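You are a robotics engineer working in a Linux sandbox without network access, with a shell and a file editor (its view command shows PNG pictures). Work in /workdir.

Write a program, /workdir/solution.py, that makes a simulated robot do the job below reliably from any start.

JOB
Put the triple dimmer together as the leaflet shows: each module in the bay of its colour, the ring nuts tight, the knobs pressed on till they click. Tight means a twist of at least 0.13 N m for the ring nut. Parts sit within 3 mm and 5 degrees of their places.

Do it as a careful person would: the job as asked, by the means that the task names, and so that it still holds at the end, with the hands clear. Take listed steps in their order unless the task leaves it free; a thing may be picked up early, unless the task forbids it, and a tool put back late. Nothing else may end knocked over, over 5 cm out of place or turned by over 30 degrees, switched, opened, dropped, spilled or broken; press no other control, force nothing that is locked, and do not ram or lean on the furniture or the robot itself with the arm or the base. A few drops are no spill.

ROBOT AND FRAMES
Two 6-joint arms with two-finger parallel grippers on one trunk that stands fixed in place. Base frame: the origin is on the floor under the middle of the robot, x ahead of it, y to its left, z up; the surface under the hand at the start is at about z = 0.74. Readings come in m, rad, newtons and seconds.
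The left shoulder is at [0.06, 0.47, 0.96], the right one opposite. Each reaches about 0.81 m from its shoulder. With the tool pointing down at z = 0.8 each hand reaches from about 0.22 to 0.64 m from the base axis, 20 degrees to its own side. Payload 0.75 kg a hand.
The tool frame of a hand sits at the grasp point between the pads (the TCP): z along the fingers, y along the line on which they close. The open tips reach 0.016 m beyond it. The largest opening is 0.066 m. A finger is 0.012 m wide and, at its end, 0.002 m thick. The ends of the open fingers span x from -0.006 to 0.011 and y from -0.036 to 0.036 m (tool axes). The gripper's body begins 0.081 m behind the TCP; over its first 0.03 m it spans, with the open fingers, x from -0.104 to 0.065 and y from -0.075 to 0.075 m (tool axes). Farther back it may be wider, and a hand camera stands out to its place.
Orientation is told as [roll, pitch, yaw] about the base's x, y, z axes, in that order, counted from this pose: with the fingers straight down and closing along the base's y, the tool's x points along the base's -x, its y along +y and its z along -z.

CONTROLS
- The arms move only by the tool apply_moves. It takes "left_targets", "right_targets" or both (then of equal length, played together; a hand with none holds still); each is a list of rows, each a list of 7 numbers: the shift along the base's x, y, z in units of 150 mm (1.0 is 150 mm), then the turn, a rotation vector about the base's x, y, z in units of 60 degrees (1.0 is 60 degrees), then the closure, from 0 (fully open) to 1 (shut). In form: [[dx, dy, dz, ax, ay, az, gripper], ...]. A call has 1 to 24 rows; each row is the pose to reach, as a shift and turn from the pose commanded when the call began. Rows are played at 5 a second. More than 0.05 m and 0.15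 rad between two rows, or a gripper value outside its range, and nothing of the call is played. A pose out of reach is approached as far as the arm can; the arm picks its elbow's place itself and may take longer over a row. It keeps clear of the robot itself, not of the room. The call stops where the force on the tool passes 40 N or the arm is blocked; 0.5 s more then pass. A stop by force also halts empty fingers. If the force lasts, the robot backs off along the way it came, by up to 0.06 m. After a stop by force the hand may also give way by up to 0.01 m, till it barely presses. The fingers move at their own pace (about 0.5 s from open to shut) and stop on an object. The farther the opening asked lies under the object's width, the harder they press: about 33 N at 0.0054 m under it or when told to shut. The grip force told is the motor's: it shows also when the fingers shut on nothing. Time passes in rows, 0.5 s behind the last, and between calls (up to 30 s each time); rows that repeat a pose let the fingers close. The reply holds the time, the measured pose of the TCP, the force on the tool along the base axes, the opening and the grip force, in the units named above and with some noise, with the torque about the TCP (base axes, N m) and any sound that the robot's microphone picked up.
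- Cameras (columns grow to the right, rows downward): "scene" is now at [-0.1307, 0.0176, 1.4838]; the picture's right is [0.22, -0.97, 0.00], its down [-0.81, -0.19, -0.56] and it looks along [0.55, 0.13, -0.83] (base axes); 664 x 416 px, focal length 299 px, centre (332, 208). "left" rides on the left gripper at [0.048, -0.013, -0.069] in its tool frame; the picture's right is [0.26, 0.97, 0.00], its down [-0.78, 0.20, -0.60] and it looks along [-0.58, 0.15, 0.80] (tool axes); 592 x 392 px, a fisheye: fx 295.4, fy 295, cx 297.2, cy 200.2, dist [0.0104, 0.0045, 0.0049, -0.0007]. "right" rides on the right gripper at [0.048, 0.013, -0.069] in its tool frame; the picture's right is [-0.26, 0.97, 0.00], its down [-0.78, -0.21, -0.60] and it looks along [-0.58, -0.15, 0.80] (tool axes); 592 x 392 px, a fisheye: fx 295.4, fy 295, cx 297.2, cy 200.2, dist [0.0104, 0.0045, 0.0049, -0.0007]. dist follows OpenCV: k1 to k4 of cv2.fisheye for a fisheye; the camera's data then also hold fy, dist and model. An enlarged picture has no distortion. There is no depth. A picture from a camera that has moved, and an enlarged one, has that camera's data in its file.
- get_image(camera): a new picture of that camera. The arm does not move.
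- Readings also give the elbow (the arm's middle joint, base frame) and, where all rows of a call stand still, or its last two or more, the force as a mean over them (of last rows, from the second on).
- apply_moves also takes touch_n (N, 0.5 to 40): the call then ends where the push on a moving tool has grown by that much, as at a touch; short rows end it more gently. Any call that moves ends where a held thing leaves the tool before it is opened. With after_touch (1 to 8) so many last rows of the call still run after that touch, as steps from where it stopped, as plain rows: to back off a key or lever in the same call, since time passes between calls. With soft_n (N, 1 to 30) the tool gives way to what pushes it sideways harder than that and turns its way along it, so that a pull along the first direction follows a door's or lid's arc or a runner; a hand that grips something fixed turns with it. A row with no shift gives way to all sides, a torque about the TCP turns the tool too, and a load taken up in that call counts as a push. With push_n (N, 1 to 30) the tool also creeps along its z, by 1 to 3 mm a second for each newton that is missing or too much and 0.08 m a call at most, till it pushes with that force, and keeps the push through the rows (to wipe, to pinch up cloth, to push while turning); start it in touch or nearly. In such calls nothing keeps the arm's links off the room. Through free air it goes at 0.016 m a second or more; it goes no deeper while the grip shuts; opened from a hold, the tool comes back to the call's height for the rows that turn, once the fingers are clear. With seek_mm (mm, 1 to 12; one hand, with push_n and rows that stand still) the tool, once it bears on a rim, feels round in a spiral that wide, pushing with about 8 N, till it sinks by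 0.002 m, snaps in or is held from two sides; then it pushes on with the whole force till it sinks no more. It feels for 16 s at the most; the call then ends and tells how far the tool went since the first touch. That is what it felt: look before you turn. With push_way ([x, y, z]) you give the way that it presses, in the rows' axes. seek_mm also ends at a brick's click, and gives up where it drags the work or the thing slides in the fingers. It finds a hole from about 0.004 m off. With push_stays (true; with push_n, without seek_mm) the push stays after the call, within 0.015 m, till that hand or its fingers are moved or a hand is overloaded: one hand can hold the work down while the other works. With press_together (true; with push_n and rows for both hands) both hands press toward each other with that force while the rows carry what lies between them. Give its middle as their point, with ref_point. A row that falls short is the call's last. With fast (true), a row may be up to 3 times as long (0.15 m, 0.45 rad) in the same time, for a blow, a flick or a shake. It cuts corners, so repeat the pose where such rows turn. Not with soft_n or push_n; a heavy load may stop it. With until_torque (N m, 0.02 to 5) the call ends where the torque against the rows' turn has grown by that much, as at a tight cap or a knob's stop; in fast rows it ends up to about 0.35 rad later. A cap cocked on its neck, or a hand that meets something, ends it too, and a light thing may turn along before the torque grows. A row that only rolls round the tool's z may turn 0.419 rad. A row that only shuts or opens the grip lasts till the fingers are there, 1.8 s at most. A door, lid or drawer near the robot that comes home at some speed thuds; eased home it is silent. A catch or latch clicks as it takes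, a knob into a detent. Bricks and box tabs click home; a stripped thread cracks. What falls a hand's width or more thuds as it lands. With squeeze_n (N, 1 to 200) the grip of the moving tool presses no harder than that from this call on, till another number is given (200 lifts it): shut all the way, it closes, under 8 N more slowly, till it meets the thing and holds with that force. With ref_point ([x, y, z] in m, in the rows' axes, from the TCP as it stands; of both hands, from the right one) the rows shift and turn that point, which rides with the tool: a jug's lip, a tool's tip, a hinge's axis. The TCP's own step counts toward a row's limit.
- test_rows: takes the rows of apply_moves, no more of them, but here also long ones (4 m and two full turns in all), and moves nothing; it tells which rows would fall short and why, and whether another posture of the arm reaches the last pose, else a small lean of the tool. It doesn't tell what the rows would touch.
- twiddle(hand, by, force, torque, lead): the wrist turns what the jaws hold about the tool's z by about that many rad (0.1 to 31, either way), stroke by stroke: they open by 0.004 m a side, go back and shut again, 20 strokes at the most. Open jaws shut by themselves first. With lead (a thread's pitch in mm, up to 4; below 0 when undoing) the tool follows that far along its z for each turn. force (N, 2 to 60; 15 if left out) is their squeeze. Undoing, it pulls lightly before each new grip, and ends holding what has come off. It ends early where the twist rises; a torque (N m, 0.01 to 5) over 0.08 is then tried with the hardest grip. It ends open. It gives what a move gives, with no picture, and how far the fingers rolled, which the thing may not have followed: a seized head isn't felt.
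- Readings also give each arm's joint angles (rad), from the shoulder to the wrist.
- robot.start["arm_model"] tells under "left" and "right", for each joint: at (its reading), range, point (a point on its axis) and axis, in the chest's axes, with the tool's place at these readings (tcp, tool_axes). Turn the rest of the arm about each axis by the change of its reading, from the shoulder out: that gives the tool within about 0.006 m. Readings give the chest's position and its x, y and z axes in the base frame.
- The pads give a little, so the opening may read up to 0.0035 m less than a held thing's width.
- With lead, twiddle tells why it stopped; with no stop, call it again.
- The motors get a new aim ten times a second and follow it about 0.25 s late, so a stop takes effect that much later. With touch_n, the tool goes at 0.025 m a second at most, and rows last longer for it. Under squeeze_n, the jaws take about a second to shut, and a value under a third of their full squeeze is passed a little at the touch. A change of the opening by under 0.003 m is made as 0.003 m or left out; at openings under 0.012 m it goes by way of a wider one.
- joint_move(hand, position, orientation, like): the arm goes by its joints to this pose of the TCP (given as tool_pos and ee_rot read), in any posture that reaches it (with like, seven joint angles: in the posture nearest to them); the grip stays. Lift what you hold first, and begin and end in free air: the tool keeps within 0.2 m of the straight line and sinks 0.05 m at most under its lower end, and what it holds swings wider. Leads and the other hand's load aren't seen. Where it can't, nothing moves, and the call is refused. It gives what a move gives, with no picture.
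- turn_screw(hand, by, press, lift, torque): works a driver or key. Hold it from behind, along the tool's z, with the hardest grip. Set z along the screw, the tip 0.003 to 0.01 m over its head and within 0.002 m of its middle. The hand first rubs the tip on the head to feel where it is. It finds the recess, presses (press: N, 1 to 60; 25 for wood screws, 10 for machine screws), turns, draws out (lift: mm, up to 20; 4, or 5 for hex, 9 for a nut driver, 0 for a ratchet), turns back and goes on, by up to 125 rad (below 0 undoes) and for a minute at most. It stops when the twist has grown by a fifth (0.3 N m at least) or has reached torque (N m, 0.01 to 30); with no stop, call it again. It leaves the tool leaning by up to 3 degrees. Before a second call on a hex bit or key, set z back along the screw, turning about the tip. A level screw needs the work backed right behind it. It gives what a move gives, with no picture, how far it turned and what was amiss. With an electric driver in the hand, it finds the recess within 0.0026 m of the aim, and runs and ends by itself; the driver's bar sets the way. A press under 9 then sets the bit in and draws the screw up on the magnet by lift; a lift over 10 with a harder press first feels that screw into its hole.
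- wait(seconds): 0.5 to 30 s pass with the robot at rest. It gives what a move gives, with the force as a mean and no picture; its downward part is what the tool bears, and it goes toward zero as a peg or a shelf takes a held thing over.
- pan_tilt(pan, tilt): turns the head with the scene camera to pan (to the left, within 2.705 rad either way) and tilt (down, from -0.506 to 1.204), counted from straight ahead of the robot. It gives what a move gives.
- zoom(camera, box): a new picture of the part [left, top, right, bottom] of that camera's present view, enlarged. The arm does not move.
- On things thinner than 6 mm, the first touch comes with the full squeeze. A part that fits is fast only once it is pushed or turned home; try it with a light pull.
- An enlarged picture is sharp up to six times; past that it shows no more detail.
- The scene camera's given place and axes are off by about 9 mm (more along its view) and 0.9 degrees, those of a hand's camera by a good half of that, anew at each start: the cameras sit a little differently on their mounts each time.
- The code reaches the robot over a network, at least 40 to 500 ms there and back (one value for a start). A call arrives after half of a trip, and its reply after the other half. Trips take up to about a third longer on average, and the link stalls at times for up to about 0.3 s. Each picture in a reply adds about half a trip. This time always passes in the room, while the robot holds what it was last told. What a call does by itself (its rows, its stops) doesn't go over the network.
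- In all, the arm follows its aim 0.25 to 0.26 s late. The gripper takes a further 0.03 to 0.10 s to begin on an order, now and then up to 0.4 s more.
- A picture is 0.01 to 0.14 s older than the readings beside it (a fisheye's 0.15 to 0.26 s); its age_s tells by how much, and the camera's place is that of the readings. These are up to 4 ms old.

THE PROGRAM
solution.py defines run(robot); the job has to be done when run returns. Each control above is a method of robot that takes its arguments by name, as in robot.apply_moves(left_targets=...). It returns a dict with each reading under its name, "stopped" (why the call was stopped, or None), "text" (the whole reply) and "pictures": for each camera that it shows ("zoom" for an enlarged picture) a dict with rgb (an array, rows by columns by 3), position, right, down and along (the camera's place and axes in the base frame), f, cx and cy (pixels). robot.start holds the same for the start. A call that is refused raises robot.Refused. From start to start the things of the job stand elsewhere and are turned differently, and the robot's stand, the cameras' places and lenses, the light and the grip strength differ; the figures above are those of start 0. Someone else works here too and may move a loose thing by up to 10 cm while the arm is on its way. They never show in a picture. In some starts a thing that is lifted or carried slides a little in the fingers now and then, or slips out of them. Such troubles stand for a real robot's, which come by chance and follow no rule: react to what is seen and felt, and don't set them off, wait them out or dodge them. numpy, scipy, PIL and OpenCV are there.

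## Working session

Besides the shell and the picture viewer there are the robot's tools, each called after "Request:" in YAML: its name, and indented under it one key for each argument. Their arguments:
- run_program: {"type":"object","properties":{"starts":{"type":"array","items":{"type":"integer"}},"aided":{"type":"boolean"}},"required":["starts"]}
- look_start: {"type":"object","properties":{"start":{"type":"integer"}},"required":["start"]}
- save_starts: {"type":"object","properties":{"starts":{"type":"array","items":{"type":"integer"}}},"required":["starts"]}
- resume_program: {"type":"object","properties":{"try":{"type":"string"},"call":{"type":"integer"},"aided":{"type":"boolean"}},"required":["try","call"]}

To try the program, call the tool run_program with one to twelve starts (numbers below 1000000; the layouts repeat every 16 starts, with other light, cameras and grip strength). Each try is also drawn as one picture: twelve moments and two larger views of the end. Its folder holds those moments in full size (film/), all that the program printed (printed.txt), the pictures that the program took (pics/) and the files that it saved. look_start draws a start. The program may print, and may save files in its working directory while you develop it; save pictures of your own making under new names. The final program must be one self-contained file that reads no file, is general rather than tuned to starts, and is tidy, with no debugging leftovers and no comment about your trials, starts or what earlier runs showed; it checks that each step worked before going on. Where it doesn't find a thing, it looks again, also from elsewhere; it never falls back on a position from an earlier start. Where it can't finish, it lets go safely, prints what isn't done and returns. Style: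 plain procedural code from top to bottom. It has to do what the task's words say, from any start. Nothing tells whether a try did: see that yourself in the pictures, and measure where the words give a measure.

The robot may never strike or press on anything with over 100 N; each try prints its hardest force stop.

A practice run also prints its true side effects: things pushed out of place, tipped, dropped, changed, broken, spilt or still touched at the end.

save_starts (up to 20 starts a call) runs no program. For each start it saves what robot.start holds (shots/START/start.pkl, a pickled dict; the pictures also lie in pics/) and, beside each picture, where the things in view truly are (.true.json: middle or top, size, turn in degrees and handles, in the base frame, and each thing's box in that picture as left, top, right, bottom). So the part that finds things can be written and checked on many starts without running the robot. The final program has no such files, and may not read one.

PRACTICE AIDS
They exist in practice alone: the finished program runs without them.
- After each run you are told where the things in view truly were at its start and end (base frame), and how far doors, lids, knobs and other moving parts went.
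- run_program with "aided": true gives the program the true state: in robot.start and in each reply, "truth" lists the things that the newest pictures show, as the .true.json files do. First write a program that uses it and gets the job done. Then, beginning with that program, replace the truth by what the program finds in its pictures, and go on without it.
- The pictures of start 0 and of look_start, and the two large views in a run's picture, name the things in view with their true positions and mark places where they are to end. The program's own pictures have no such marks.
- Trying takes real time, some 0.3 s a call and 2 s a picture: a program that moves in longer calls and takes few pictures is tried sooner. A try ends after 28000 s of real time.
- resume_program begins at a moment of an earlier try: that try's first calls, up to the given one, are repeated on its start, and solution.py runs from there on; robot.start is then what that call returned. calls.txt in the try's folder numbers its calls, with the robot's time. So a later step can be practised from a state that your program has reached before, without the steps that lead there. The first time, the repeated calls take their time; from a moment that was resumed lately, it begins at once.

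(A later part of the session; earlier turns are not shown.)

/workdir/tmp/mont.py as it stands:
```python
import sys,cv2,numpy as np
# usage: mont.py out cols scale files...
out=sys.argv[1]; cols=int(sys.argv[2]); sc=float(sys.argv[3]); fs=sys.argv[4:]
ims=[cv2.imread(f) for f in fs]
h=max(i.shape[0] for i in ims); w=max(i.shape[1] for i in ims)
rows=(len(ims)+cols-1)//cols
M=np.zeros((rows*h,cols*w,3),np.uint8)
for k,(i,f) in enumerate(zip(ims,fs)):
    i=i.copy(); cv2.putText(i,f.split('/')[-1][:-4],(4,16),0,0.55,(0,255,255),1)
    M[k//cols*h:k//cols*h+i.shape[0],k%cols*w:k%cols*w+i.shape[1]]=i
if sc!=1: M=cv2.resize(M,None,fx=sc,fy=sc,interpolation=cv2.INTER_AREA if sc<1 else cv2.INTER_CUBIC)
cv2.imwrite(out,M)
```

```bash
cd /workdir; cat dev/p0_head.py dev/p1_arm.py
```

```text
"""Assembles the triple dimmer: modules, shield, face plate, ring nuts, knobs."""
import itertools

import cv2
import numpy as np
from numpy.linalg import inv, norm
from scipy.optimize import least_squares
from scipy.spatial import ConvexHull
from scipy.spatial.transform import Rotation

MM = 0.001
DEG = np.pi / 180
X, Y, Z = np.eye(3)
HANDS = ("left", "right")

state = {}
arms = {}


# ---------------------------------------------------------------- geometry

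def turn(vector):
    return Rotation.from_rotvec(np.reshape(vector, (-1, 3))).as_matrix().reshape(*np.shape(vector), 3)


def turn_vector(matrix):
    return Rotation.from_matrix(matrix).as_rotvec()


def frame(rotation=np.eye(3), origin=(0, 0, 0)):
    rotation, origin = np.asarray(rotation), np.asarray(origin)
    pose = np.zeros(np.broadcast_shapes(rotation.shape[:-2], origin.shape[:-1]) + (4, 4))
    pose[..., :3, :3], pose[..., :3, 3], pose[..., 3, 3] = rotation, origin, 1
    return pose


def shift(x=0.0, y=0.0, z=0.0):
    return frame(origin=(x, y, z))


def spin(axis, angle):
    return frame(turn(np.multiply.outer(angle, axis)))


def twist(six):
    return frame(turn(six[3:]), six[:3])


def untwist(pose):
    return np.r_[pose[:3, 3], turn_vector(pose[:3, :3])]


def carry(pose, points):
    """Points given in a frame (or in each of many frames), in the frame's parent."""
    points = np.asarray(points, float)
    if points.ndim == 1:
        return pose[..., :3, :3] @ points + pose[..., :3, 3]
    return points @ np.swapaxes(pose[..., :3, :3], -1, -2) + pose[..., None, :3, 3]


def unit(vector):
    return vector / (norm(vector, axis=-1, keepdims=True) + 1e-12)


def angle_between(a, b):
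    return np.arccos(np.clip(np.sum(unit(a) * unit(b), -1), -1, 1))


def heading(vector):
    return np.arctan2(vector[..., 1], vector[..., 0])


def grid(*axes):
    return np.stack(np.meshgrid(*axes, indexing="ij"), -1).reshape(-1, len(axes))


def span(half, step):
    return np.arange(-round(half / step), round(half / step) + 1) * step


# ---------------------------------------------------------------- arms

TOOL_DOWN = np.diag([-1.0, 1.0, -1.0])
FLANGE = turn(-90 * DEG * Y) @ TOOL_DOWN
JOINT_LOW = np.array([-1.6, -1.0, 0.62, -1.9, 0.30, -2.95])
JOINT_HIGH = np.array([2.0, 1.15, 2.75, 1.9, 2.12, 2.95])
JOINT_FRICTION = np.array([2.2, 3.1, 7.1, 3.0, 3.2, 2.6]) * 1e-3
JOINT_FRICTION_PER_SAG = np.array([0, 0.59, 0, 0, 0, 0])
JOINT_SOFTNESS = np.array([3.0, 1.0, 1.0, 5.3, 2.5, 5.0])
FULL_OPENING = 66 * MM


def command(name, **arguments):
    reply = getattr(state["robot"], name)(**arguments)
    if "left_tool_pos" in reply:
        state["reading"] = reply
    return reply


def read_pose(hand):
    reading = state["reading"]
    rotation = Rotation.from_euler("xyz", reading[hand + "_ee_rot"]).as_matrix() @ TOOL_DOWN
    return frame(rotation, reading[hand + "_tool_pos"])


def camera_pose(picture):
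    axes = np.array([picture["right"], picture["down"], picture["along"]]).T
    return frame(Rotation.from_matrix(axes).as_matrix(), picture["position"])


def set_up_arm(hand, start):
    model = start["arm_model"][hand]
    points = np.array(model["point"]) + start["chest position"]
    upper = points[3] - points[1]
    arms[hand] = {
        "side": 1 if hand == "left" else -1,
        "signs": np.array([1, 0, 0, 1, 0, 1]) * (np.sign(model["axis"][0][2]) - 1) + 1,
        "shoulder": points[1],
        "lengths": (norm(upper), norm(points[5] - points[3]),
                    norm(np.subtract(model["tcp"], model["point"][5]))),
        "crank": angle_between(upper, Z) - model["at"][1],
        "mount": inv(read_pose(hand)) @ camera_pose(start["pictures"][hand]),
        "errors": np.zeros(18),
        "closure": 0.0,
        "held": None,
    }
    arms[hand]["aim"] = joints_now(hand) + lead(hand, joints_now(hand), 0)


def forward(hand, joints):
    """Tool pose for joint angles, as the robot reckons it."""
    arm = arms[hand]
    upper, fore, tool_length = arm["lengths"]
    q = np.moveaxis(joints * arm["signs"], -1, 0)
    elbow = spin(Z, q[0]) @ spin(Y, q[1] + arm["crank"]) @ shift(z=upper)
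    wrist = elbow @ spin(Y, q[2] - 90 * DEG - arm["crank"]) @ shift(x=fore)
    tip = wrist @ spin(X, q[3]) @ spin(Y, q[4]) @ spin(X, q[5]) @ frame(FLANGE, tool_length * X)
    return frame(origin=arm["shoulder"]) @ tip


def backward(hand, pose):
    """Joint angles (elbow up) for a tool pose, as the robot reckons it."""
    arm = arms[hand]
    upper, fore, tool_length = arm["lengths"]
    wrist = pose[..., :3, 3] - tool_length * pose[..., :3, 2] - arm["shoulder"]
    reach = norm(wrist, axis=-1)
    lift = np.arccos(np.clip((upper**2 + reach**2 - fore**2) / (2 * upper * reach), -1, 1))
    bend = np.arccos(np.clip((reach**2 - upper**2 - fore**2) / (2 * upper * fore), -1, 1))
    q0, q1 = heading(wrist), angle_between(wrist, Z) - lift - arm["crank"]
    q2 = bend + arm["crank"]
    forearm = (spin(Z, q0) @ spin(Y, q1 + q2 - 90 * DEG))[..., :3, :3]
    rest = np.swapaxes(forearm, -1, -2) @ pose[..., :3, :3] @ FLANGE.T
    q3 = np.arctan2(rest[..., 1, 0], -rest[..., 2, 0])
    q4 = np.arccos(np.clip(rest[..., 0, 0], -1, 1))
    q5 = np.arctan2(rest[..., 0, 1], rest[..., 0, 2])
    return np.stack([q0, q1, q2, q3, q4, q5], -1) * arm["signs"]


def true_pose(hand, joints, errors=None):
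    """Tool pose corrected for the joints' offsets and for the place of the arm's foot."""
    errors = arms[hand]["errors"] if errors is None else errors
    return twist(errors[6:12]) @ forward(hand, joints + errors[:6])


def eye_mount(hand, errors=None):
    errors = arms[hand]["errors"] if errors is None else errors
    return arms[hand]["mount"] @ twist(errors[12:])


def joints_for(hand, pose):
    errors = arms[hand]["errors"]
    return backward(hand, inv(twist(errors[6:12])) @ pose) - errors[:6]


def joint_margin(joints):
    return np.minimum(joints - JOINT_LOW, JOINT_HIGH - joints).min(-1)


def joints_now(hand):
    return backward(hand, read_pose(hand))


def tool_now(hand):
    return true_pose(hand, joints_now(hand))


def opening(hand):
    return state["reading"][hand + "_grip_width"]


def slopes(function, joints):
    """Change of a function of the joint angles with each joint."""
    joints = joints[..., None, :]
    return (function(joints + 1e-6 * np.eye(6)) - function(joints)) / 1e-6


def lead(hand, joints, ways):
    """How far the aim must lie beyond the joints to carry the arm's weight and move them these ways."""
    upper, _, tool_length = arms[hand]["lengths"]

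    def energy(q):
        tool = forward(hand, q)
        elbow = upper * np.cos(q[..., 1] + arms[hand]["crank"])
        wrist = tool[..., 2, 3] - tool_length * tool[..., 2, 2]
        return 0.0193 * elbow + 0.0296 * wrist + 0.00165 * tool[..., 2, 2]

    sag = JOINT_SOFTNESS * slopes(energy, joints)
    return sag + ways * (JOINT_FRICTION + JOINT_FRICTION_PER_SAG * np.abs(sag))


def subdivide(hand, path, stride, swing):
    """Joint waypoints after the first, so close that the tool shifts and turns no more than given."""
    poses = forward(hand, path)
    turns = turn_vector(poses[1:, :3, :3] @ np.swapaxes(poses[:-1, :3, :3], 1, 2))
    sizes = np.maximum(norm(np.diff(poses[:, :3, 3], axis=0), axis=1) / stride, norm(turns, axis=1) / swing)
    return np.vstack([np.linspace(a, b, int(size) + 2)[1:] for a, b, size in zip(path, path[1:], sizes)])


def send(hand, aims, **options):
    """Plays joint aims as rows, and keeps track of the aim that the robot is left with."""
    arm = arms[hand]
    aims = subdivide(hand, np.vstack([arm["aim"], aims]), 0.047, 0.143)
    for batch in np.array_split(aims, (len(aims) + 23) // 24):
        origin, poses = forward(hand, arm["aim"]), forward(hand, batch)
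        rows = np.c_[(poses[:, :3, 3] - origin[:3, 3]) / 0.15,
                     turn_vector(poses[:, :3, :3] @ origin[:3, :3].T) / (60 * DEG),
                     np.full(len(batch), arm["closure"])]
        reply = command("apply_moves", **{hand + "_targets": rows.tolist()}, **options)
        if reply["stopped"]:
            arm["aim"] = joints_now(hand) + lead(hand, joints_now(hand), 0)
            break
        arm["aim"] = batch[-1]
    return reply


def follow(hand, path, stride=0.035, swing=0.11, free=True, **options):
    """Runs along joint waypoints. A move through free air also shows where the aim really lies."""
    start = joints_now(hand)
    path = np.vstack([start, path])
    distinct = np.abs(np.diff(path, axis=0)).max(1) > 1e-5
    path = subdivide(hand, path[np.r_[True, distinct[:-1], distinct[-1] or not distinct.any()]], stride, swing)
    ways = np.clip(np.diff(np.vstack([start, path]), axis=0) / 3e-4, -1, 1)
    aims = path + lead(hand, path, ways)
    settling = 3 if np.abs(path[-1] - np.vstack([start, path])[-2]).max() > 0.025 else 1
    reply = send(hand, [*aims, *[aims[-1]] * settling], **options)
    if free:
        joints, aim = joints_now(hand), arms[hand]["aim"]
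        sliding = (np.abs(ways[-1]) == 1) & (np.abs(joints - start) > 0.003)
        low, high = (joints + lead(hand, joints, np.where(sliding, ways[-1], way)) for way in (-1, 1))
        miss = np.clip(aim, low, high) - aim
        arms[hand]["aim"] = aim + miss - 0.5 * np.clip(miss, -0.005, 0.005)
    return reply


def between(start, goal, count):
    """Poses along the straight way from start to goal, both included."""
    share = np.linspace(0, 1, count)[:, None]
    rotation = turn(share * turn_vector(goal[:3, :3] @ start[:3, :3].T)) @ start[:3, :3]
    return frame(rotation, start[:3, 3] + share * (goal[:3, 3] - start[:3, 3]))


def glide(hand, goal, stride=0.012, **options):
    """Moves the tool straight to a pose."""
    start = tool_now(hand)
    count = 2 + int(norm(goal[:3, 3] - start[:3, 3]) / stride)
    return follow(hand, joints_for(hand, between(start, goal, count)[1:]), stride * 1.2, **options)


def set_jaws(hand, width, **options):
    arms[hand]["closure"] = float(np.clip(1 - width / FULL_OPENING, 0, 1))
    return send(hand, [arms[hand]["aim"]] * 2, **options)
```

```bash
cd /workdir; cat dev/p2_shapes.py dev/p3_see.py
```

```text
# ---------------------------------------------------------------- shapes (sizes in mm)

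BOARD_TOP, BOARD_THICKNESS = 0.752, 12 * MM
TABLE_TOP = BOARD_TOP - BOARD_THICKNESS
BAY_PITCH = 50


def line(a, b, step=3, weight=1.0):
    """Samples of an edge: place, direction and how surely the edge shows."""
    a, b = np.array(a, float), np.array(b, float)
    count = max(2, int(norm(b - a) / step))
    places = a + np.outer((np.arange(count) + 0.5) / count, b - a)
    return np.c_[places * MM, np.tile([*unit(b - a), weight], (count, 1))]


def outline(corners, step=3, weight=1.0):
    return np.vstack([line(a, b, step, weight) for a, b in zip(corners, np.roll(corners, -1, 0))])


def rectangle(x, y, z, middle=(0, 0)):
    return np.array([(-x, -y, z), (-x, y, z), (x, y, z), (x, -y, z)]) + (*middle, 0)


def ring(radius, z, count=32, middle=(0, 0)):
    angles = np.arange(count) * 2 * np.pi / count
    return np.c_[radius * np.cos(angles), radius * np.sin(angles), np.full(count, z)] + (*middle, 0)


def circle(radius, z, count=32, middle=(0, 0), weight=1.0):
    return np.c_[ring(radius, z, count, middle) * MM, np.cross(Z, ring(1, 0, count)), np.full(count, weight)]


def solid(*corners):
    """The planes that bound a convex body."""
    return np.unique(np.round(ConvexHull(np.vstack(corners) * MM).equations, 7), axis=0)


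def block(x, y, low, high, middle=(0, 0)):
    return solid(rectangle(x, y, low, middle), rectangle(x, y, high, middle))


def shape(edges, solids=(), cones=()):
    """Sharp edges, convex bodies that hide edges, and cones (radius, z, radius, z, weight) about z."""
    solids = [*solids, *(solid(ring(r0, z0, 24), ring(r1, z1, 24)) for r0, z0, r1, z1, _ in cones)]
    return {"edges": np.vstack(edges), "solids": solids, "cones": cones}


BAYS = np.array([-1, 0, 1]) * BAY_PITCH
HOUSING = shape(
    [outline(rectangle(29, 84, 30)), outline(rectangle(22.8, 81.3, 30)),
     *(outline(rectangle(16, 10, 4, (0, y)), 2) for y in BAYS),
     *(line((x, -60, 0), (x, 60, 0), 4, 0.5) for x in (-29, 29)),
     *(line((x, y, 10), (x, y, 30), 3, 0.5) for x, y, _ in rectangle(29, 84, 0))],
    [block(29, 84, 0, 4), *(block(3.1, 84, 0, 30, (x, 0)) for x in (-25.9, 25.9)),
     *(block(29, 1.35, 0, 30, (0, y)) for y in (-82.65, 82.65)),
     *(block(23, 2, 0, 13.5, (0, y + side)) for y in BAYS for side in (-15.7, 15.7))])

MODULE = shape(
    [outline(rectangle(21.9, 12.9, 25.7), 2), outline(rectangle(21.8, 12.8, 0.3), 2, 0.7),
     *(line((x, y, 1), (x, y, 25), 2, 0.7) for x, y, _ in rectangle(21.8, 12.8, 0)),
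     *(circle(2.6, 26, 12, (x, y)) for x, y, _ in rectangle(16.15, 6.55, 0)),
     circle(5, 26, 16, weight=0.7), circle(2.1, 53.2, 12, weight=0.7)],
    [block(21.8, 12.8, 0.3, 25.7)], [(5, 26, 5, 36.8, 1), (3, 38, 3, 51, 1)])
KNOB = shape([circle(14.9, 0, 40), circle(11.3, 0, 32), circle(13.05, 24, 40)],
             cones=[(14.9, 0, 14.65, 21.3, 1), (14.65, 21.3, 13.05, 24, 0.3)])
NUT = shape([circle(radius, z, count) for radius, count in ((9.85, 32), (5.9, 20)) for z in (0, 8)],
            cones=[(9.85, 0, 9.85, 8, 0.5)])
PLATE = shape([outline(rectangle(29, 84, 3)), outline(rectangle(29, 84, 0), 6, 0.3),
               *(circle(5.8, 3, 20, (0, y)) for y in BAYS)], [block(29, 84, 0, 3)])

FINGER = np.array([(-1.6, 0, 16), (8.3, 0, 16), (-1.6, 2, 16), (8.3, 2, 16),
                   (-14.4, 3.6, -20), (15.6, 3.6, -20), (-14.4, 17.8, -20), (15.6, 17.8, -20),
                   (-25, 7, -55), (25, 7, -55), (-25, 33, -55), (25, 33, -55)])
FINGER_SOLIDS = {side: solid(FINGER * (1, side, 1)) for side in (-1, 1)}


# ---------------------------------------------------------------- pictures

# From red, green and blue to brightness and two colour balances, which shadows change less.
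TONES = np.float32([[0.3, 1.5, 0], [0.5, -1.5, 1.5], [0.2, 0, -1.5]])


def project(picture, points):
    """Pixels of points given in the base frame."""
    x, y, z = np.moveaxis(carry(inv(picture["pose"]), points), -1, 0)
    if picture.get("model") == "fisheye":
        radius = np.hypot(x, y) + 1e-9
        angle = np.arctan2(radius, z)
        scale = angle * np.polyval([*picture["dist"][::-1], 1], angle**2) / radius
    else:
        scale = 1 / np.maximum(z, 1e-4)
    return np.stack([picture["cx"] + picture["f"] * x * scale,
                     picture["cy"] + picture.get("fy", picture["f"]) * y * scale], -1) - 0.5


def onto_level(picture, pixels, z):
    """Where the rays through pixels of an undistorted picture meet a level plane."""
    flat = (np.asarray(pixels) + 0.5 - (picture["cx"], picture["cy"])) / picture["f"]
    rays = np.concatenate([flat, np.ones_like(flat[..., :1])], -1) @ picture["pose"][:3, :3].T
    eye = picture["pose"][:3, 3]
    return eye + rays * (z - eye[2]) / np.minimum(rays[..., 2:], -1e-3)


def within(picture, pixels, margin=4):
    rows, columns = picture["rgb"].shape[:2]
    return np.all((pixels > margin) & (pixels < (columns - margin, rows - margin)), -1)


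def sample(image, pixels):
    flat = np.resize(pixels.astype(np.float32), (pixels.size // 2048 + 1, 1024, 2))
    values = cv2.remap(image, flat, None, cv2.INTER_LINEAR, borderMode=cv2.BORDER_REPLICATE)
    return values.reshape(flat.size // 2, -1)[:pixels.size // 2].reshape(*pixels.shape[:-1], -1)


def locate_camera(picture):
    """Sets the picture's true camera pose, and the fingers that stand in its view."""
    camera = picture["camera"]
    if camera == "scene":
        picture.update(pose=state["scene_fix"] @ camera_pose(picture), screens=[])
        return picture
    tool = true_pose(camera, picture["joints"])
    picture.update(tool=tool, pose=tool @ eye_mount(camera),
                   screens=[(tool @ shift(y=side * picture["opening"] / 2), [planes], -1.0 * MM)
                            for side, planes in FINGER_SOLIDS.items()])
    return picture


def develop(picture, camera):
    picture = dict(picture, camera=camera)
    picture["smooth"] = cv2.GaussianBlur(picture["rgb"].astype(np.float32), (0, 0), 0.7) + 16
    if camera in HANDS:
        picture["joints"] = backward(camera, camera_pose(picture) @ inv(arms[camera]["mount"]))
        picture["opening"] = opening(camera)
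    return locate_camera(picture)


def take_picture(camera):
    return develop(command("get_image", camera=camera)["pictures"][camera], camera)


def take_close_up(camera, point, radius):
    """An enlarged picture of a ball about a point."""
    view = dict(state["start"]["pictures"][camera])
    view["pose"] = tool_now(camera) @ eye_mount(camera) if camera in HANDS else state["scene_pose"]
    size = np.array(view["rgb"].shape[1::-1])
    half = np.clip(view["f"] * radius / norm(point - view["pose"][:3, 3]), 40, size[1] / 2 - 1)
    middle = np.clip(project(view, point), half, size - half)
    box = np.r_[middle - half, middle + half].round().astype(int).tolist()
    return develop(command("zoom", camera=camera, box=box)["pictures"]["zoom"], camera)


# ---------------------------------------------------------------- fitting shapes to pictures

def hidden(points, eye, pose, solids, skin):
    """Which points lie behind convex bodies, thinned by skin, as seen from the eye."""
    points, eye = carry(inv(pose), points), carry(inv(pose), eye)
    result = np.zeros(len(points), bool)
    for planes in solids:
        near = points @ planes[:, :3].T + planes[:, 3] + skin
        rate = eye @ planes[:, :3].T + planes[:, 3] + skin - near
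        cut = -near / np.where(np.abs(rate) < 1e-12, 1e-12, rate)
        result |= np.where(rate < 0, cut, 0).max(1).clip(0) < np.where(rate >= 0, cut, 1).min(1).clip(None, 1)
    return result


def seen_edges(picture, model, pose):
    """The edge samples of a model, outlines of its cones included, that the picture can show."""
    eye = picture["pose"][:3, 3]
    local = carry(inv(pose), eye) / MM
    edges = [model["edges"]]
    for r0, z0, r1, z1, weight in model["cones"]:
        cosine = (r0 + (r1 - r0) * (local[2] - z0) / (z1 - z0)) / (norm(local[:2]) + 1e-9)
        for angle in heading(local) + np.array([-1, 1]) * np.arccos(cosine) if abs(cosine) < 1 else []:
            out = np.array([np.cos(angle), np.sin(angle), 0])
            edges.append(line(r0 * out + z0 * Z, r1 * out + z1 * Z, 2, weight))
    edges = np.vstack(edges)
    points = carry(pose, edges[:, :3])
    shown = within(picture, project(picture, points))
    for screen in [(pose, model["solids"], 0.1 * MM), *picture["screens"]]:
        shown &= ~hidden(points, eye, *screen)
    return edges[shown]


def edge_pixels(picture, edges, pose):
    """Pixels of edge samples and the edges' normals in the picture."""
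    pixels = project(picture, carry(pose, edges[:, :3]))
    along = unit(project(picture, carry(pose, edges[:, :3] + 1e-4 * edges[:, 3:6])) - pixels)
    return pixels, along[:, ::-1] * (-1, 1)


def edge_maps(picture, scale):
    """For eight directions, how strongly an edge of that direction shows about each pixel."""
    if ("maps", scale) not in picture:
        small = cv2.resize(picture["smooth"], None, fx=1 / scale, fy=1 / scale, interpolation=cv2.INTER_AREA)
        tones = np.log(small) @ TONES
        dx, dy = cv2.Sobel(tones, -1, 1, 0) / 4, cv2.Sobel(tones, -1, 0, 1) / 4
        steps = [norm(dx * np.cos(a) + dy * np.sin(a), axis=2) for a in np.arange(8) * np.pi / 8]
        maps = [np.tanh(np.maximum(steps[k] - steps[k - 4] - 0.02, 0) / 0.15) for k in range(8)]
        picture["maps", scale] = np.array([cv2.GaussianBlur(cv2.dilate(m, np.ones((2, 2)), anchor=(0, 0)), (0, 0), 0.7)
                                           for m in maps], np.float32)
    return picture["maps", scale]


def sweep(picture, model, poses, shifts, scale, keep):
    """Tries each pose at each shift against the picture's edges; gives the best few poses."""
    maps, found = edge_maps(picture, scale), []
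    for pose in poses:
        edges = seen_edges(picture, model, pose)
        if len(edges) < 8:
            continue
        edges = edges[::len(edges) // 100 + 1]
        bins = np.round(heading(edge_pixels(picture, edges, pose)[1]) / (np.pi / 8)).astype(int) % 8
        pixels = project(picture, carry(pose, edges[:, :3]) + shifts[:, None])
        cells = np.clip((pixels + 0.5) / scale - 0.5, 0, np.array(maps.shape[:0:-1]) - 1).astype(int)
        scores = maps[bins, cells[..., 1], cells[..., 0]] * within(picture, pixels) @ edges[:, 6]
        best = scores.argmax()
        found.append((scores[best] / (edges[:, 6].sum() + 4), shift(*shifts[best]) @ pose))
    return [pose for _, pose in sorted(found, key=lambda item: -item[0])[:keep]]


def find_edges(picture, pixels, normals, reach):
    """For each pixel, how far along its normal the likeliest edge lies, and how clear it is."""
    steps = np.arange(-reach - 1.5, reach + 1.6, 0.5)
    across, along = normals[:, None, None], normals[:, None, None, ::-1] * (1, -1)
    patch = pixels[:, None, None] + steps[:, None, None] * across + np.array([[-1.5], [0], [1.5]]) * along
    profile = sample(picture["smooth"], patch).mean(2)
    profile = profile / profile.mean(1, keepdims=True) @ TONES
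    contrast = norm(profile[:, 4:] - profile[:, :-4], axis=2)
    before, middle, after, steps = contrast[:, :-2], contrast[:, 1:-1], contrast[:, 2:], steps[3:-3]
    merit = (middle >= after) * (middle > before) * np.tanh(middle / 0.2) * np.exp(-(steps / reach) ** 2)
    at = np.arange(len(pixels)), merit.argmax(1)
    fine = (before - after)[at] / np.minimum((before - 2 * middle + after)[at], -1e-9)
    return steps[at[1]] + np.clip(fine / 4, -0.5, 0.5), np.tanh((middle[at] / 0.1) ** 2) * (merit[at] > 0)


def refine(pictures, model, pose, spread, reaches=(6, 4, 3, 2, 2, 1.5), prior=None):
    """Draws a pose onto the pictures' edges. spread: how far it may shift and turn from the prior."""
    prior = pose if prior is None else prior
    stiffness = np.diag(np.array(spread, float) ** -2)
    nudges = [twist(step) for step in np.eye(6) * 1e-5]
    for reach in reaches:
        rows, misses, clear, weights = [], [], [], []
        for picture in pictures:
            edges = seen_edges(picture, model, pose)
            if len(edges) < 8:
                continue
            pixels, normals = edge_pixels(picture, edges, pose)
            offsets, clarity = find_edges(picture, pixels, normals, reach)
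            moved = project(picture, carry(pose @ nudges, edges[:, :3])) - pixels
            rows.append((moved * normals).sum(2).T / 1e-5)
            misses.append(offsets), clear.append(clarity), weights.append(edges[:, 6])
        if not rows:
            return {"pose": pose, "quality": 0.0, "sureness": np.zeros((6, 6))}
        rows, misses, clear, weights = map(np.concatenate, (rows, misses, clear, weights))
        step, pull = np.zeros(6), stiffness @ untwist(inv(prior) @ pose)
        for _ in range(4):
            trust = clear * weights / (1 + ((misses - rows @ step) / (0.3 * reach)) ** 2)
            sureness = rows.T @ (rows * trust[:, None])
            step = np.linalg.solve(sureness + stiffness, rows.T @ (trust * misses) - pull)
        pose = pose @ twist(step)
    support = clear * weights * np.exp(-((misses - rows @ step) / 1.2) ** 2)
    return {"pose": pose, "quality": support.sum() / (weights.sum() + 4), "sureness": sureness}


def best_fit(pictures, model, poses, spread, **options):
    fits = [refine(pictures, model, pose, spread, **options) for pose in poses]
    return max(fits, key=lambda fit: fit["quality"], default={"pose": None, "quality": 0.0})


def level_shifts(half_x, half_y, step):
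    return grid(span(half_x, step), span(half_y, step), [0])


def view_shifts(picture, half, step):
    return level_shifts(half, half, step) @ picture["pose"][:3, :3].T
```

```bash
cd /workdir; cat dev/p4_room.py dev/p5_setup.py
```

```text
# ---------------------------------------------------------------- keeping clear

TRAVEL_FLOOR = BOARD_TOP + 72 * MM

# Balls (x, y, z, radius) that cover a finger, from its inner face outward, and the rest of the hand.
FINGER_BALLS = np.array([(-0.6, 1, 15, 1), (7.3, 1, 15, 1), (-1.5, 3, 8, 3), (7, 3, 8, 3),
                         (-3, 5, 0, 4.5), (7, 5, 0, 4.5), (-4.5, 7.5, -10, 6.5), (7.5, 7.5, -10, 6.5),
                         (-7, 10.5, -20, 9), (8, 10.5, -20, 9), (-9, 15, -37, 13), (9, 15, -37, 13),
                         (-12, 20, -55, 17), (12, 20, -55, 17), (0, 22, -75, 24)]) * MM
HAND_BALLS = np.array([*((x, y, -95, 19) for x in (-10, 10) for y in span(66, 22)),
                       *((x, y, -128, 26) for x in (-45, -72, -100) for y in (-14, 14)),
                       (50, -10, -80, 23), (50, 10, -80, 23), (45, 0, -102, 25),
                       (0, 0, -135, 45), (0, 0, -175, 45), (0, 0, -215, 50)]) * MM


def body(pose, half, middle=(0, 0, 0)):
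    """A box (three half sizes, mm) or a cylinder (radius and half height) to keep clear of."""
    return inv(pose @ shift(*np.multiply(middle, MM))), np.multiply(half, MM)


def hand_balls(width):
    fingers = FINGER_BALLS + (0, width / 2, 0, 0)
    return np.vstack([fingers, fingers * (1, -1, 1, 1), HAND_BALLS])


def clearance(poses, balls, bodies):
    """For each pose, the least gap between balls that ride on it and the table or any of the bodies."""
    middles = carry(poses, balls[:, :3]).astype(np.float32)
    gaps = middles[..., 2] - TABLE_TOP
    for into, half in bodies:
        local = np.abs(carry(into.astype(np.float32), middles))
        if len(half) == 2:
            local = np.stack([norm(local[..., :2], axis=-1), local[..., 2]], -1)
        over = local - half
        gaps = np.minimum(gaps, norm(over.clip(0), axis=-1) + over.max(-1).clip(None, 0))
    return (gaps - balls[:, 3]).min(-1)


def obstacles(*but):
    """All that the hands have to keep clear of."""
    parts = [part for part in state["parts"] if part["pose"] is not None and not any(part is it for it in but)]
    return state["fixtures"] + [body(part["pose"], *it) for part in parts for it in part["kind"]["bodies"]]


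def travel(hand, goal):
    """Goes up, across and down to a pose, by the lowest way that is clear."""
    held = arms[hand]["held"]
    balls, bodies = hand_balls(opening(hand)), obstacles(held)
    if held:
        load = held["kind"]["balls"]
        balls = np.vstack([balls, np.c_[carry(held["in_hand"], load[:, :3]), load[:, 3]]])
    direct = true_pose(hand, np.linspace(joints_now(hand), joints_for(hand, goal), 17))
    lowest = (carry(direct, balls[:, :3])[..., 2] - balls[:, 3]).min(1)
    bow = np.sqrt(np.sin(np.linspace(0, np.pi, 17)).clip(0))
    ways = []
    for back, up in itertools.product((0, 0.04, 0.09, 0.15), (0, 0.04)):
        poses = direct.copy()
        poses[:, 2, 3] += np.maximum(TRAVEL_FLOOR - lowest, 0) + up * bow
        poses[:, 0, 3] -= back * bow
        path = np.clip(joints_for(hand, poses), JOINT_LOW, JOINT_HIGH)
        ways.append((min(clearance(true_pose(hand, path[1:-1]), balls, bodies).min(), 0.008), path))
        if ways[-1][0] == 0.008:
            break
    return follow(hand, [*max(ways, key=lambda way: way[0])[1], joints_for(hand, goal)])


def park(hand):
    spot = arms[hand]["shoulder"] + (0.28, 0.02 * arms[hand]["side"], 0.02)
    if norm(tool_now(hand)[:3, 3] - spot) > 0.05:
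        travel(hand, frame(TOOL_DOWN, spot))


def attitude(headings, leans, tilts=0.0):
    """Tool turns: the closing line's heading, a lean about that line, and a tilt of the line itself."""
    return spin(Z, headings) @ spin(X, tilts) @ spin(Y, leans) @ frame(TOOL_DOWN)


# ---------------------------------------------------------------- the bench and the arms' calibration

BOARD_HALF, BOARD_MIDDLE = (150, 320), (10, 0)
BOARD = shape([outline(rectangle(*BOARD_HALF, 0, BOARD_MIDDLE), 10),
               outline(rectangle(*BOARD_HALF, -12, BOARD_MIDDLE), 10, 0.5), HOUSING["edges"][::2]],
              [block(*BOARD_HALF, -12, 0, BOARD_MIDDLE), *HOUSING["solids"]])
ON_LEVEL = [0.02, 0.02, 1e-5, 1e-5, 1e-5, 0.1]
ERROR_SPREAD = np.r_[[0.015] * 3, [0.05] * 3, 0.025, 0.025, 0.005, 0.003, 0.003, 0.03, [0.006] * 3, [0.01] * 3]


def scene_overview():
    picture = take_picture("scene")
    state["scene_pose"] = picture["pose"]
    return picture


def find_housing():
    """The housing's pose, which from here on anchors the frame for the cameras and the arms."""
    for pan in (None, 0.0, 0.4, -0.4):
        if pan is not None:
            command("pan_tilt", pan=pan, tilt=0.95)
        overview = scene_overview()
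        poses = [shift(0.47, 0, BOARD_TOP) @ spin(Z, yaw) for yaw in span(30 * DEG, 5 * DEG)]
        for guess in sweep(overview, HOUSING, poses, level_shifts(0.2, 0.28, 0.003), 1, 2):
            close = take_close_up("scene", guess[:3, 3], 0.085)
            poses = [guess @ spin(Z, yaw) for yaw in span(6 * DEG, 1.5 * DEG)]
            fit = best_fit([close], HOUSING, sweep(close, HOUSING, poses, level_shifts(0.012, 0.012, 0.001), 2, 3),
                           [0.02, 0.02, 0.01, 0.015, 0.015, 0.1])
            if fit["quality"] > 0.65:
                seen = refine([overview, close], BOARD, fit["pose"], [0.01] * 3 + [0.015] * 3, (3, 2, 2, 1.5))["pose"]
                ray = seen[:3, 3] - close["pose"][:3, 3]
                housing = shift(*seen[:3, 3] + ray * (BOARD_TOP - seen[2, 3]) / ray[2]) @ spin(Z, heading(seen[:3, 0]))
                state["scene_fix"] = housing @ inv(seen) @ state["scene_fix"]
                state["scene_pose"] = locate_camera(overview)["pose"]
                return housing, overview, locate_camera(close)
    return None, None, None


def calibration_views(hand, count):
    """Joint angles from which the hand's camera sees the housing, as unlike each other as may be."""
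    target = carry(state["housing"], (0, 0, 0.02))
    angles = grid(span(np.pi, 20 * DEG), span(40 * DEG, 20 * DEG), span(25 * DEG, 25 * DEG), (0.19, 0.26))
    tools = attitude(*angles[:, :3].T)
    eyes = tools @ arms[hand]["mount"]
    sight = carry(eyes, unit(np.array([0, -0.3, 1]))) - eyes[:, :3, 3]
    tools[:, :3, 3] = target - angles[:, 3:] * sight - eyes[:, :3, 3]
    joints = joints_for(hand, tools)
    good = (joint_margin(joints) > 0.05) & (sight[:, 2] < -0.6) & (tools[:, 2, 3] > TRAVEL_FLOOR + 0.035)
    joints = joints[good][clearance(tools[good], hand_balls(FULL_OPENING), obstacles()) > 0.035]
    weights = np.array([2, 1, 1, 1, 1, 0.4])
    chosen = [joints[norm((joints - joints_now(hand)) * weights, axis=1).argmin()]]
    while len(chosen) < count:
        chosen.append(joints[norm((joints[:, None] - chosen) * weights, axis=2).min(1).argmax()])
    order = [chosen.pop(0)]
    while chosen:
        order.append(chosen.pop(np.abs(chosen - order[-1]).max(1).argmin()))
    return order


def solve_errors(hand, sightings):
    """Joint offsets, the arm's foot and the camera's seat that best explain the sightings."""
    joints, seen, sureness = map(np.array, zip(*sightings))
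    noise = inv(sureness + np.eye(6)) + np.diag([2e-4] * 3 + [1e-3] * 3) ** 2
    whiten = np.swapaxes(np.linalg.cholesky(inv(noise)), 1, 2)

    def misfit(errors):
        gaps = inv(true_pose(hand, joints, errors) @ eye_mount(hand, errors) @ seen) @ state["housing"]
        gaps = np.c_[gaps[:, :3, 3], turn_vector(gaps[:, :3, :3])]
        return np.r_[errors / ERROR_SPREAD, (whiten @ gaps[..., None]).ravel()]

    result = least_squares(misfit, arms[hand]["errors"], loss="soft_l1", x_scale=ERROR_SPREAD)
    arms[hand]["errors"] = result.x
    return norm(result.fun[len(ERROR_SPREAD):].reshape(-1, 6), axis=1)


def calibrate(hand):
    """Learns where this arm's tool and camera truly are, from looks at the empty housing."""
    housing, sightings = state["housing"], []
    for joints in calibration_views(hand, 10):
        travel(hand, true_pose(hand, joints))
        doubt = (0.2, 0.14, 0.1, 0.06)[min(len(sightings), 3)]
        picture = take_close_up(hand, carry(housing, (0, 0, 0.02)), 0.09 + 0.2 * doubt)
        ray = housing[:3, 3] - picture["pose"][:3, 3]
        poses = [shift(*ray * share) @ housing @ spin(Z, yaw)
                 for share in span(doubt / 2, 0.03) for yaw in span(doubt / 2, 0.035)]
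        guesses = sweep(picture, HOUSING, poses, view_shifts(picture, doubt * norm(ray), 0.0015), 4, 4)
        fit = best_fit([picture], HOUSING, guesses, [0.03] * 3 + [0.1] * 3, reaches=(8, 6, 4, 3, 2, 2, 1.5))
        note("calibration", picture, HOUSING, fit)
        if fit["quality"] > 0.7:
            sightings.append((picture["joints"], inv(picture["pose"]) @ fit["pose"], fit["sureness"]))
            misfits = solve_errors(hand, sightings)
    if len(sightings) < 5:
        return False
    solve_errors(hand, [sighting for sighting, misfit in zip(sightings, misfits) if misfit < 3 * np.median(misfits)])
    return True
```

```bash
cd /workdir; cat dev/dbg.py dev/x_common.py dev/e6.py dev/e7.py dev/build.sh dev/lib.sh
```

```text
np.set_printoptions(precision=4, suppress=True, linewidth=170)
import pickle, time
def mm(v): return np.round(np.asarray(v)*1000,1)
def dg(v): return np.round(np.degrees(v),1)
def draw(p,model,pose,sc=1,col=(0,255,0),im=None):
    if im is None: im=cv2.resize(p['rgb'][:,:,::-1].copy(),None,fx=sc,fy=sc,interpolation=cv2.INTER_CUBIC)
    E=seen_edges(p,model,pose)
    for q in project(p,carry(pose,E[:,:3])):
        cv2.circle(im,tuple(np.round(((q+.5)*sc-.5)*16).astype(int)),14,col,-1,cv2.LINE_AA,4)
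    return im
def slim(p): return {k:v for k,v in p.items() if k!='smooth' and not isinstance(k,tuple)}
def retone(p):
    q=develop(dict(p,camera='scene'),'scene'); return dict(p,smooth=q['smooth'])
def tile(ims,cols,name='/workdir/tmp/m.png',w=None):
    if w: ims=[cv2.resize(i,(w,int(round(w*i.shape[0]/i.shape[1]))),interpolation=cv2.INTER_AREA) for i in ims]
    H=max(i.shape[0] for i in ims); W=max(i.shape[1] for i in ims)
    ims=[cv2.copyMakeBorder(i,0,H-i.shape[0],0,W-i.shape[1],0) for i in ims]
    while len(ims)%cols: ims.append(ims[0]*0)
    cv2.imwrite(name,np.vstack([np.hstack(ims[i:i+cols]) for i in range(0,len(ims),cols)]))
def label(im,t,y=14): cv2.putText(im,t,(3,y),0,.5,(0,255,255),1,cv2.LINE_AA); return im
def offline(s):
    st=pickle.load(open(f'/workdir/shots/{s}/start.pkl','rb')); state.update(reading=st,start=st,scene_fix=np.eye(4))
    for h in HANDS: set_up_arm(h,st)
    return st
NOTES=[]
def note(tag,p,model=None,fit=None,**kw):
    n=len(NOTES); rec=dict(tag=tag,pic=slim(p),fit=fit,truth=state['reading'].get('truth'),t=state['reading']['time_s'],errors={h:arms[h]['errors'] for h in HANDS},**kw)
    NOTES.append(tag)
    if 'robot' in state:
        import os; os.makedirs('n',exist_ok=True)
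        rec['pic']=dict(rec['pic'],rgb=cv2.imencode('.png',p['rgb'])[1])
        pickle.dump(rec,open('n/%03d.pkl'%n,'wb'))
        im=p['rgb'][:,:,::-1].copy()
        if fit and fit.get('pose') is not None: im=draw(p,model,fit['pose'])
        cv2.imwrite('n/%03d.jpg'%n,label(im,'%d %s %s'%(n,tag,'%.2f'%fit['quality'] if fit else '')))
def load(f):
    r=pickle.load(open(f,'rb')); r['pic']['rgb']=cv2.imdecode(r['pic']['rgb'],1); r['pic']=retone(r['pic']); return r
_command=command; CALLS=[0]
def command(name,**a):
    r=_command(name,**a); CALLS[0]+=1; return r
def checkpoint(name):
    import os; os.makedirs('ck',exist_ok=True)
    pickle.dump((dict((k,v) for k,v in state.items() if k not in('robot','reading')),arms,CALLS[0],len(NOTES)),open(f'ck/{name}.pkl','wb')); print('CK',name,'calls',CALLS[0],'t',state['reading']['time_s'])
def restore(robot,f):
    s,a,c,n=pickle.load(open('/workdir/runs/'+f,'rb')); state.update(s); arms.update(a); state.update(robot=robot,reading=robot.start); CALLS[0]=c
def to_world(t):
    c=carry(state['W'],t['centre']); return c
def true_of(name,near=None,cam='scene'):
    T=[t for t in command('get_image',camera=cam)['truth'] if name in t['name']]
    if near is not None: T.sort(key=lambda t:norm(to_world(t)-near))
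    return T[0] if T else None
def show(t):
    return None if t is None else (t['name'],'rel',mm(carry(inv(state['housing']),to_world(t))).tolist(),t['yaw'],t['tilt'],{k:v for k,v in t.items() if k not in('name','centre','yaw','tilt','size','box','foot_top_z')})
def said(r): return [l for l in r['text'].split('\n') if not l.startswith(('left','right','time_s','chest','head'))]
def basic_setup(robot):
    state.update(robot=robot, reading=robot.start, start=robot.start, scene_fix=np.eye(4), fixtures=[], parts=[])
    for h in HANDS: set_up_arm(h, robot.start)
    for h in HANDS: park(h)
    housing,ov,close=find_housing(); state['housing']=housing
    note('overview',ov,BOARD,dict(pose=housing,quality=0),housing=housing)
    truth=list(robot.start['truth'])
    truth+=[t for t in command('get_image',camera='scene')['truth'] if min(norm(np.subtract(t['centre'],u['centre'])) for u in truth)>.005]
    TH=[t for t in truth if t['name']=='insulating shield'][0]['centre']+np.array([.035,.225,0]); state['W']=W=housing@inv(shift(TH[0],TH[1],.752)); state['truth']=truth
    state['fixtures']=[body(housing,(*BOARD_HALF,6),(*BOARD_MIDDLE,-6)),body(housing@shift(.178,0,-.012)@spin(Y,25*DEG),(100,400,160),(100,0,160)),body(housing,(250,150,60),(0,600,48))]
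def tool_for(rot,point,pinch=(3.3,0,11)):
    T=rot.copy(); T[:3,3]=point-T[:3,:3]@(np.array(pinch)*MM); return T
def lower(hand,goal,heights,quiet=False,**o):
    for hgt in heights:
        g=shift(z=hgt*MM)@goal; r=glide(hand,g,stride=.006,**o); T=tool_now(hand)
        if not quiet or hgt==heights[-1]: print('   at',hgt,'err',mm(T[:3,3]-g[:3,3]),mm(turn_vector(T[:3,:3]@g[:3,:3].T)),'F',r[hand+'_contact_force'],r['stopped'] or '',said(r) or '')
def thing(name,near=None):
    T=[t for t in state['truth'] if name in t['name']]
    if near is not None: T.sort(key=lambda t:norm(to_world(t)[:2]-near[:2]))
    return T[0]
def look(h,tag,model,pose,centre,radius,spread,search=.006,yaws=(0,)):
    p=take_close_up(h,carry(pose,np.array(centre)*MM),radius)
    c=sweep(p,model,[pose@spin(Z,a) for a in yaws],view_shifts(p,search,search/15),3,3)
    f=best_fit([p],model,c,spread,prior=pose,reaches=(8,6,4,3,2,2)); note(tag,p,model,f)
    d=untwist(inv(pose)@f['pose']); print('  look',tag,'q %.2f'%f['quality'],mm(d[:3]),dg(d[3:])); return f['pose'],p
def grip(h,squeeze):
    r=set_jaws(h,0,squeeze_n=squeeze); r=command('wait',seconds=.6); print('  grip',r[h+'_grip_width'],r[h+'_gripper_force'],said(r))
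exec(open('/workdir/dev/x_common.py').read())
def run(robot):
    restore(robot,'014_start23/ck/cal.pkl'); H=state['housing']
    for name,h,bay,lean in(('red','left',0,-25),('blue','left',50,0),('green','right',-50,-10)):
        if h=='right': park('left')
        t=thing(name); c=to_world(t); pose=shift(c[0],c[1],.752)@spin(Z,(t['yaw']+90)*DEG+heading(H[:3,0]))
        goals=[H@shift(0,bay*MM,.004)@spin(Z,a) for a in(0,np.pi)]
        best=None
        for az in span(np.pi,10*DEG):
            for ln in (lean,lean-10,lean-20,lean-30):
                g=tool_for(attitude(az,ln*DEG),carry(pose,(0,0,.0335+.002*abs(np.sin(ln*DEG))*2))); G=inv(pose)@g
                for goal in goals:
                    m=min(joint_margin(joints_for(h,g)),joint_margin(joints_for(h,goal@G)))-abs(ln-lean)*.02
                    if best is None or m>best[0]: best=(m,G,goal,ln)
        m,G,goal,ln=best; print(name,'margin',m,ln)
        set_jaws(h,.03); travel(h,shift(z=.045)@pose@G)
        pose,_=look(h,'before',MODULE,pose,(0,0,25),.04,[.004,.004,.002,.01,.01,.1])
        pose=shift(pose[0,3],pose[1,3],.752)@spin(Z,heading(pose[:3,0]))
        lower(h,pose@G,(20,6,0),True); grip(h,15); inhand=inv(tool_now(h))@pose
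        lower(h,pose@G,(30,),True)
        now,p=look(h,'held',MODULE,tool_now(h)@inhand,(0,0,15),.035,[.003]*3+[.1]*3,.003); inhand=inv(p['tool'])@now
        travel(h,shift(z=.07)@pose@G); travel(h,shift(z=.06)@goal@inv(inhand))
        now,p=look(h,'held2',MODULE,tool_now(h)@inhand,(0,0,15),.035,[.003]*3+[.1]*3,.003); inhand=inv(p['tool'])@now
        H2,_=look(h,'housing',HOUSING,H,(0,bay/2,25),.08,[.002]*3+[.01]*3,.003)
        g=H2@inv(H)@goal@inv(inhand)
        lower(h,g,(42,33,29)); lower(h,g,(22,12,3,-2),free=False)
        now,p=look(h,'in',MODULE,tool_now(h)@inhand,(0,0,15),.035,[.003]*3+[.1]*3,.003)
        r=set_jaws(h,.022); print(said(r)); glide(h,shift(z=.04)@tool_now(h))
        print(show(true_of(name,cam=h)))
    park('right'); checkpoint('modules')
exec(open('/workdir/dev/x_common.py').read())
def run(robot):
    restore(robot,'015_start23/ck/modules.pkl'); H=state['housing']; h='right'
    for name,z,lean,az in(('shield',30,15,-90),('face plate',33,-40,90)):
        t=thing(name); c=to_world(t); pose=shift(c[0],c[1],.761)@spin(Z,heading(H[:3,0])); goal=H@shift(z=z*MM)
        g=tool_for(attitude(heading(H[:3,0])+az*DEG,lean*DEG),carry(pose,(0,0,.0015)),(3.3-np.sign(lean)*2,0,13)); G=inv(pose)@g
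        print(name,joints_for(h,g),joints_for(h,goal@G),'tips',mm(carry(G,FINGER[:2]*MM)))
        set_jaws(h,.066); travel(h,shift(z=.05)@pose@G)
        pose,_=look(h,'before',PLATE,pose,(0,0,0),.09,[.004,.004,.002,.01,.01,.1],yaws=span(.03,.015))
        pose=shift(pose[0,3],pose[1,3],.761)@spin(Z,heading(pose[:3,0]))
        lower(h,pose@G,(20,8,0),True); grip(h,20 if z==30 else 200); inhand=inv(tool_now(h))@pose
        lower(h,pose@G,(30,),True); print(command('wait',seconds=1)['right_mean force'])
        now,p=look(h,'held',PLATE,tool_now(h)@inhand,(0,0,0),.09,[.003]*3+[.1]*3,.003); inhand=inv(p['tool'])@now
        travel(h,shift(z=.07)@pose@G); travel(h,shift(z=.05)@goal@inv(inhand))
        now,p=look(h,'held2',PLATE,tool_now(h)@inhand,(0,0,0),.09,[.003]*3+[.1]*3,.003); inhand=inv(p['tool'])@now
        g=goal@inv(inhand)
        lower(h,g,(38,30,20,14)); lower(h,g,(6,2,-2),free=False)
        now,p=look(h,'in',PLATE,tool_now(h)@inhand,(0,0,0),.09,[.003]*3+[.1]*3,.003); print(mm(untwist(inv(goal)@now)))
        r=set_jaws(h,.066); print(said(r)); glide(h,shift(z=.05)@tool_now(h))
        look(h,'after',PLATE,goal,(0,0,0),.09,[.003]*3+[.1]*3,.003)
        print(show(true_of(name,cam=h)))
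    park('right'); checkpoint('plates')
#!/bin/bash
cd /workdir
if [ -z "$1" ]; then cat dev/p[0-9]_*.py > solution.py
else cat dev/p[0-9]_*.py dev/dbg.py "$1" > solution.py; fi
python3 -m py_compile solution.py && wc -l solution.py
#!/bin/bash
cd /workdir; cat dev/p[0-9]_*.py dev/dbg.py > dev/lib.py
```

```bash
cd /workdir; ls runs/016_start23 runs/016_start23/n; cat runs/016_start23/printed.txt | cut -c1-220; python3 tmp/mont.py tmp/m.png 4 0.6 runs/016_start23/n/*.jpg
```

```text
runs/016_start23:
calls.txt
ck
film
film.png
n
pics
printed.txt
solution.py

runs/016_start23/n:
000.jpg
000.pkl
001.jpg
001.pkl
002.jpg
002.pkl
003.jpg
003.pkl
004.jpg
004.pkl
005.jpg
005.pkl
006.jpg
006.pkl
007.jpg
007.pkl
008.jpg
008.pkl
009.jpg
009.pkl
shield [0.4194 0.4613 2.0119 0.4801 0.6164 1.6367] [0.7816 0.8378 1.1744 0.2728 0.9668 2.2354] tips [[ 0.  -2.  -2.1]
 [ 0.   7.5  0.4]]
  look before q 0.82 [ 0.5 -0.   1.1] [-0.2 -0.1 -0. ]
   at 0 err [-0.2 -0.3  0.3] [ 0.6 -2.   2.4] F [1.5, 0.8, 2.0]  
  grip 0.0573 20.1 []
   at 30 err [ 0.4  1.2 -0.4] [ 0.1  1.5 -3.7] F [0.5, 0.7, -3.9]  
[-0.13, 0.05, -3.76]
  look held q 0.85 [-0.9 -0.   0.9] [ 0.1 -0.4 -0.2]
  look held2 q 0.80 [0.  0.2 0.3] [-0.2 -0.1  0. ]
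   at 38 err [ 1.2 -1.5  0.4] [-3.2 -3.7  1.3] F [0.9, 0.3, 1.1]  
   at 30 err [-0.3 -0.7 -0.7] [-2.8 -3.6  0.2] F [0.3, -0.3, 2.6]  
   at 20 err [-0.9 -0.4 -1.6] [ 3.5  7.1 -4.9] F [-0.9, 0.2, 1.3]  
   at 14 err [ 0.7 -0.   1. ] [-4.6 -3.3  1.2] F [-5.0, -4.5, 1.4]  
   at 6 err [1.7 2.1 8.2] [13.1 -8.   4.7] F [-1.7, -3.4, 9.7]  
   at 2 err [ 2.5  3.5 11.8] [ 20.1 -12.8   4.7] F [-1.4, -3.6, 16.7]  
   at -2 err [ 2.5  3.9 14.8] [ 23.2 -17.5   5.6] F [-6.8, -7.2, 17.3]  
  look in q 0.78 [ 0.1 -0.6  1.3] [-1.3  0.7  0.1]
[ 2.8  3.6 14.2  0.3 -4.8  7.2]
[]
  look after q 0.82 [-0.8  1.7  0.5] [ 0.1 -1.  -0.1]
('insulating shield', 'rel', [-0.0, 2.0, 31.0], -90.0, 0, {})
face plate [ 0.1668  0.7146  1.6804  1.0164  0.8929 -2.1025] [ 0.671   0.7484  1.4954  1.0139  0.6666 -1.625 ] tips [[ 0.   7.2  3.6]
 [ 0.  -0.4 -2.7]]
  look before q 0.80 [0.4 0.5 0.3] [-0.2  0.2  0. ]
   at 0 err [-0.6 -0.7  0.3] [-2.4 -3.8 -3.2] F [0.1, -0.6, 1.9]  
  grip 0.0579 33.2 []
   at 30 err [ 0.1 -0.7 -3.5] [-9.5  5.   0.7] F [1.0, 0.1, -6.0]  
[0.83, 0.2, -5.95]
  look held q 0.81 [-0.5 -0.2  1. ] [-0.2 -0.3  0.1]
  look held2 q 0.80 [ 0.7 -0.3 -0.2] [ 0.   0.4 -0. ]
   at 38 err [ 0.3 -0.7 -0.1] [3.7 1.1 0.3] F [0.8, 0.3, -0.4]  
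   at 30 err [1.5 0.  1. ] [ 5.8 -2.6 -5.3] F [-0.6, -1.8, -0.1]  
   at 20 err [-0.6 -1.2 -1.6] [-1.1  0.3  0.4] F [-0.9, -0.7, -0.9]  
   at 14 err [-0.3 -1.1 -0.6] [-4.   1.1 -1.7] F [-4.9, -3.6, -0.5]  
   at 6 err [-0.1  0.2  0.1] [-2.9  2.  -2.6] F [-2.7, -3.0, 0.7]  
   at 2 err [0.5 0.4 3. ] [ 0.2  3.5 -6.1] F [0.2, -1.1, 4.8]  
   at -2 err [0.7 1.2 6.6] [ 6.1  3.4 -7.8] F [-1.7, -3.1, 8.3]  
  look in q 0.71 [ 0.4 -0.2 -0.1] [-0.   0.  -0.1]
[ 1.   1.   4.6  5.5  4.  -8.9]
[]
  look after q 0.76 [ 0.   1.8 -0.2] [0.  0.1 0.1]
('brass face plate', 'rel', [-0.0, 1.0, 34.0], -90.0, 0, {})
CK plates calls 223 t 474.0
```

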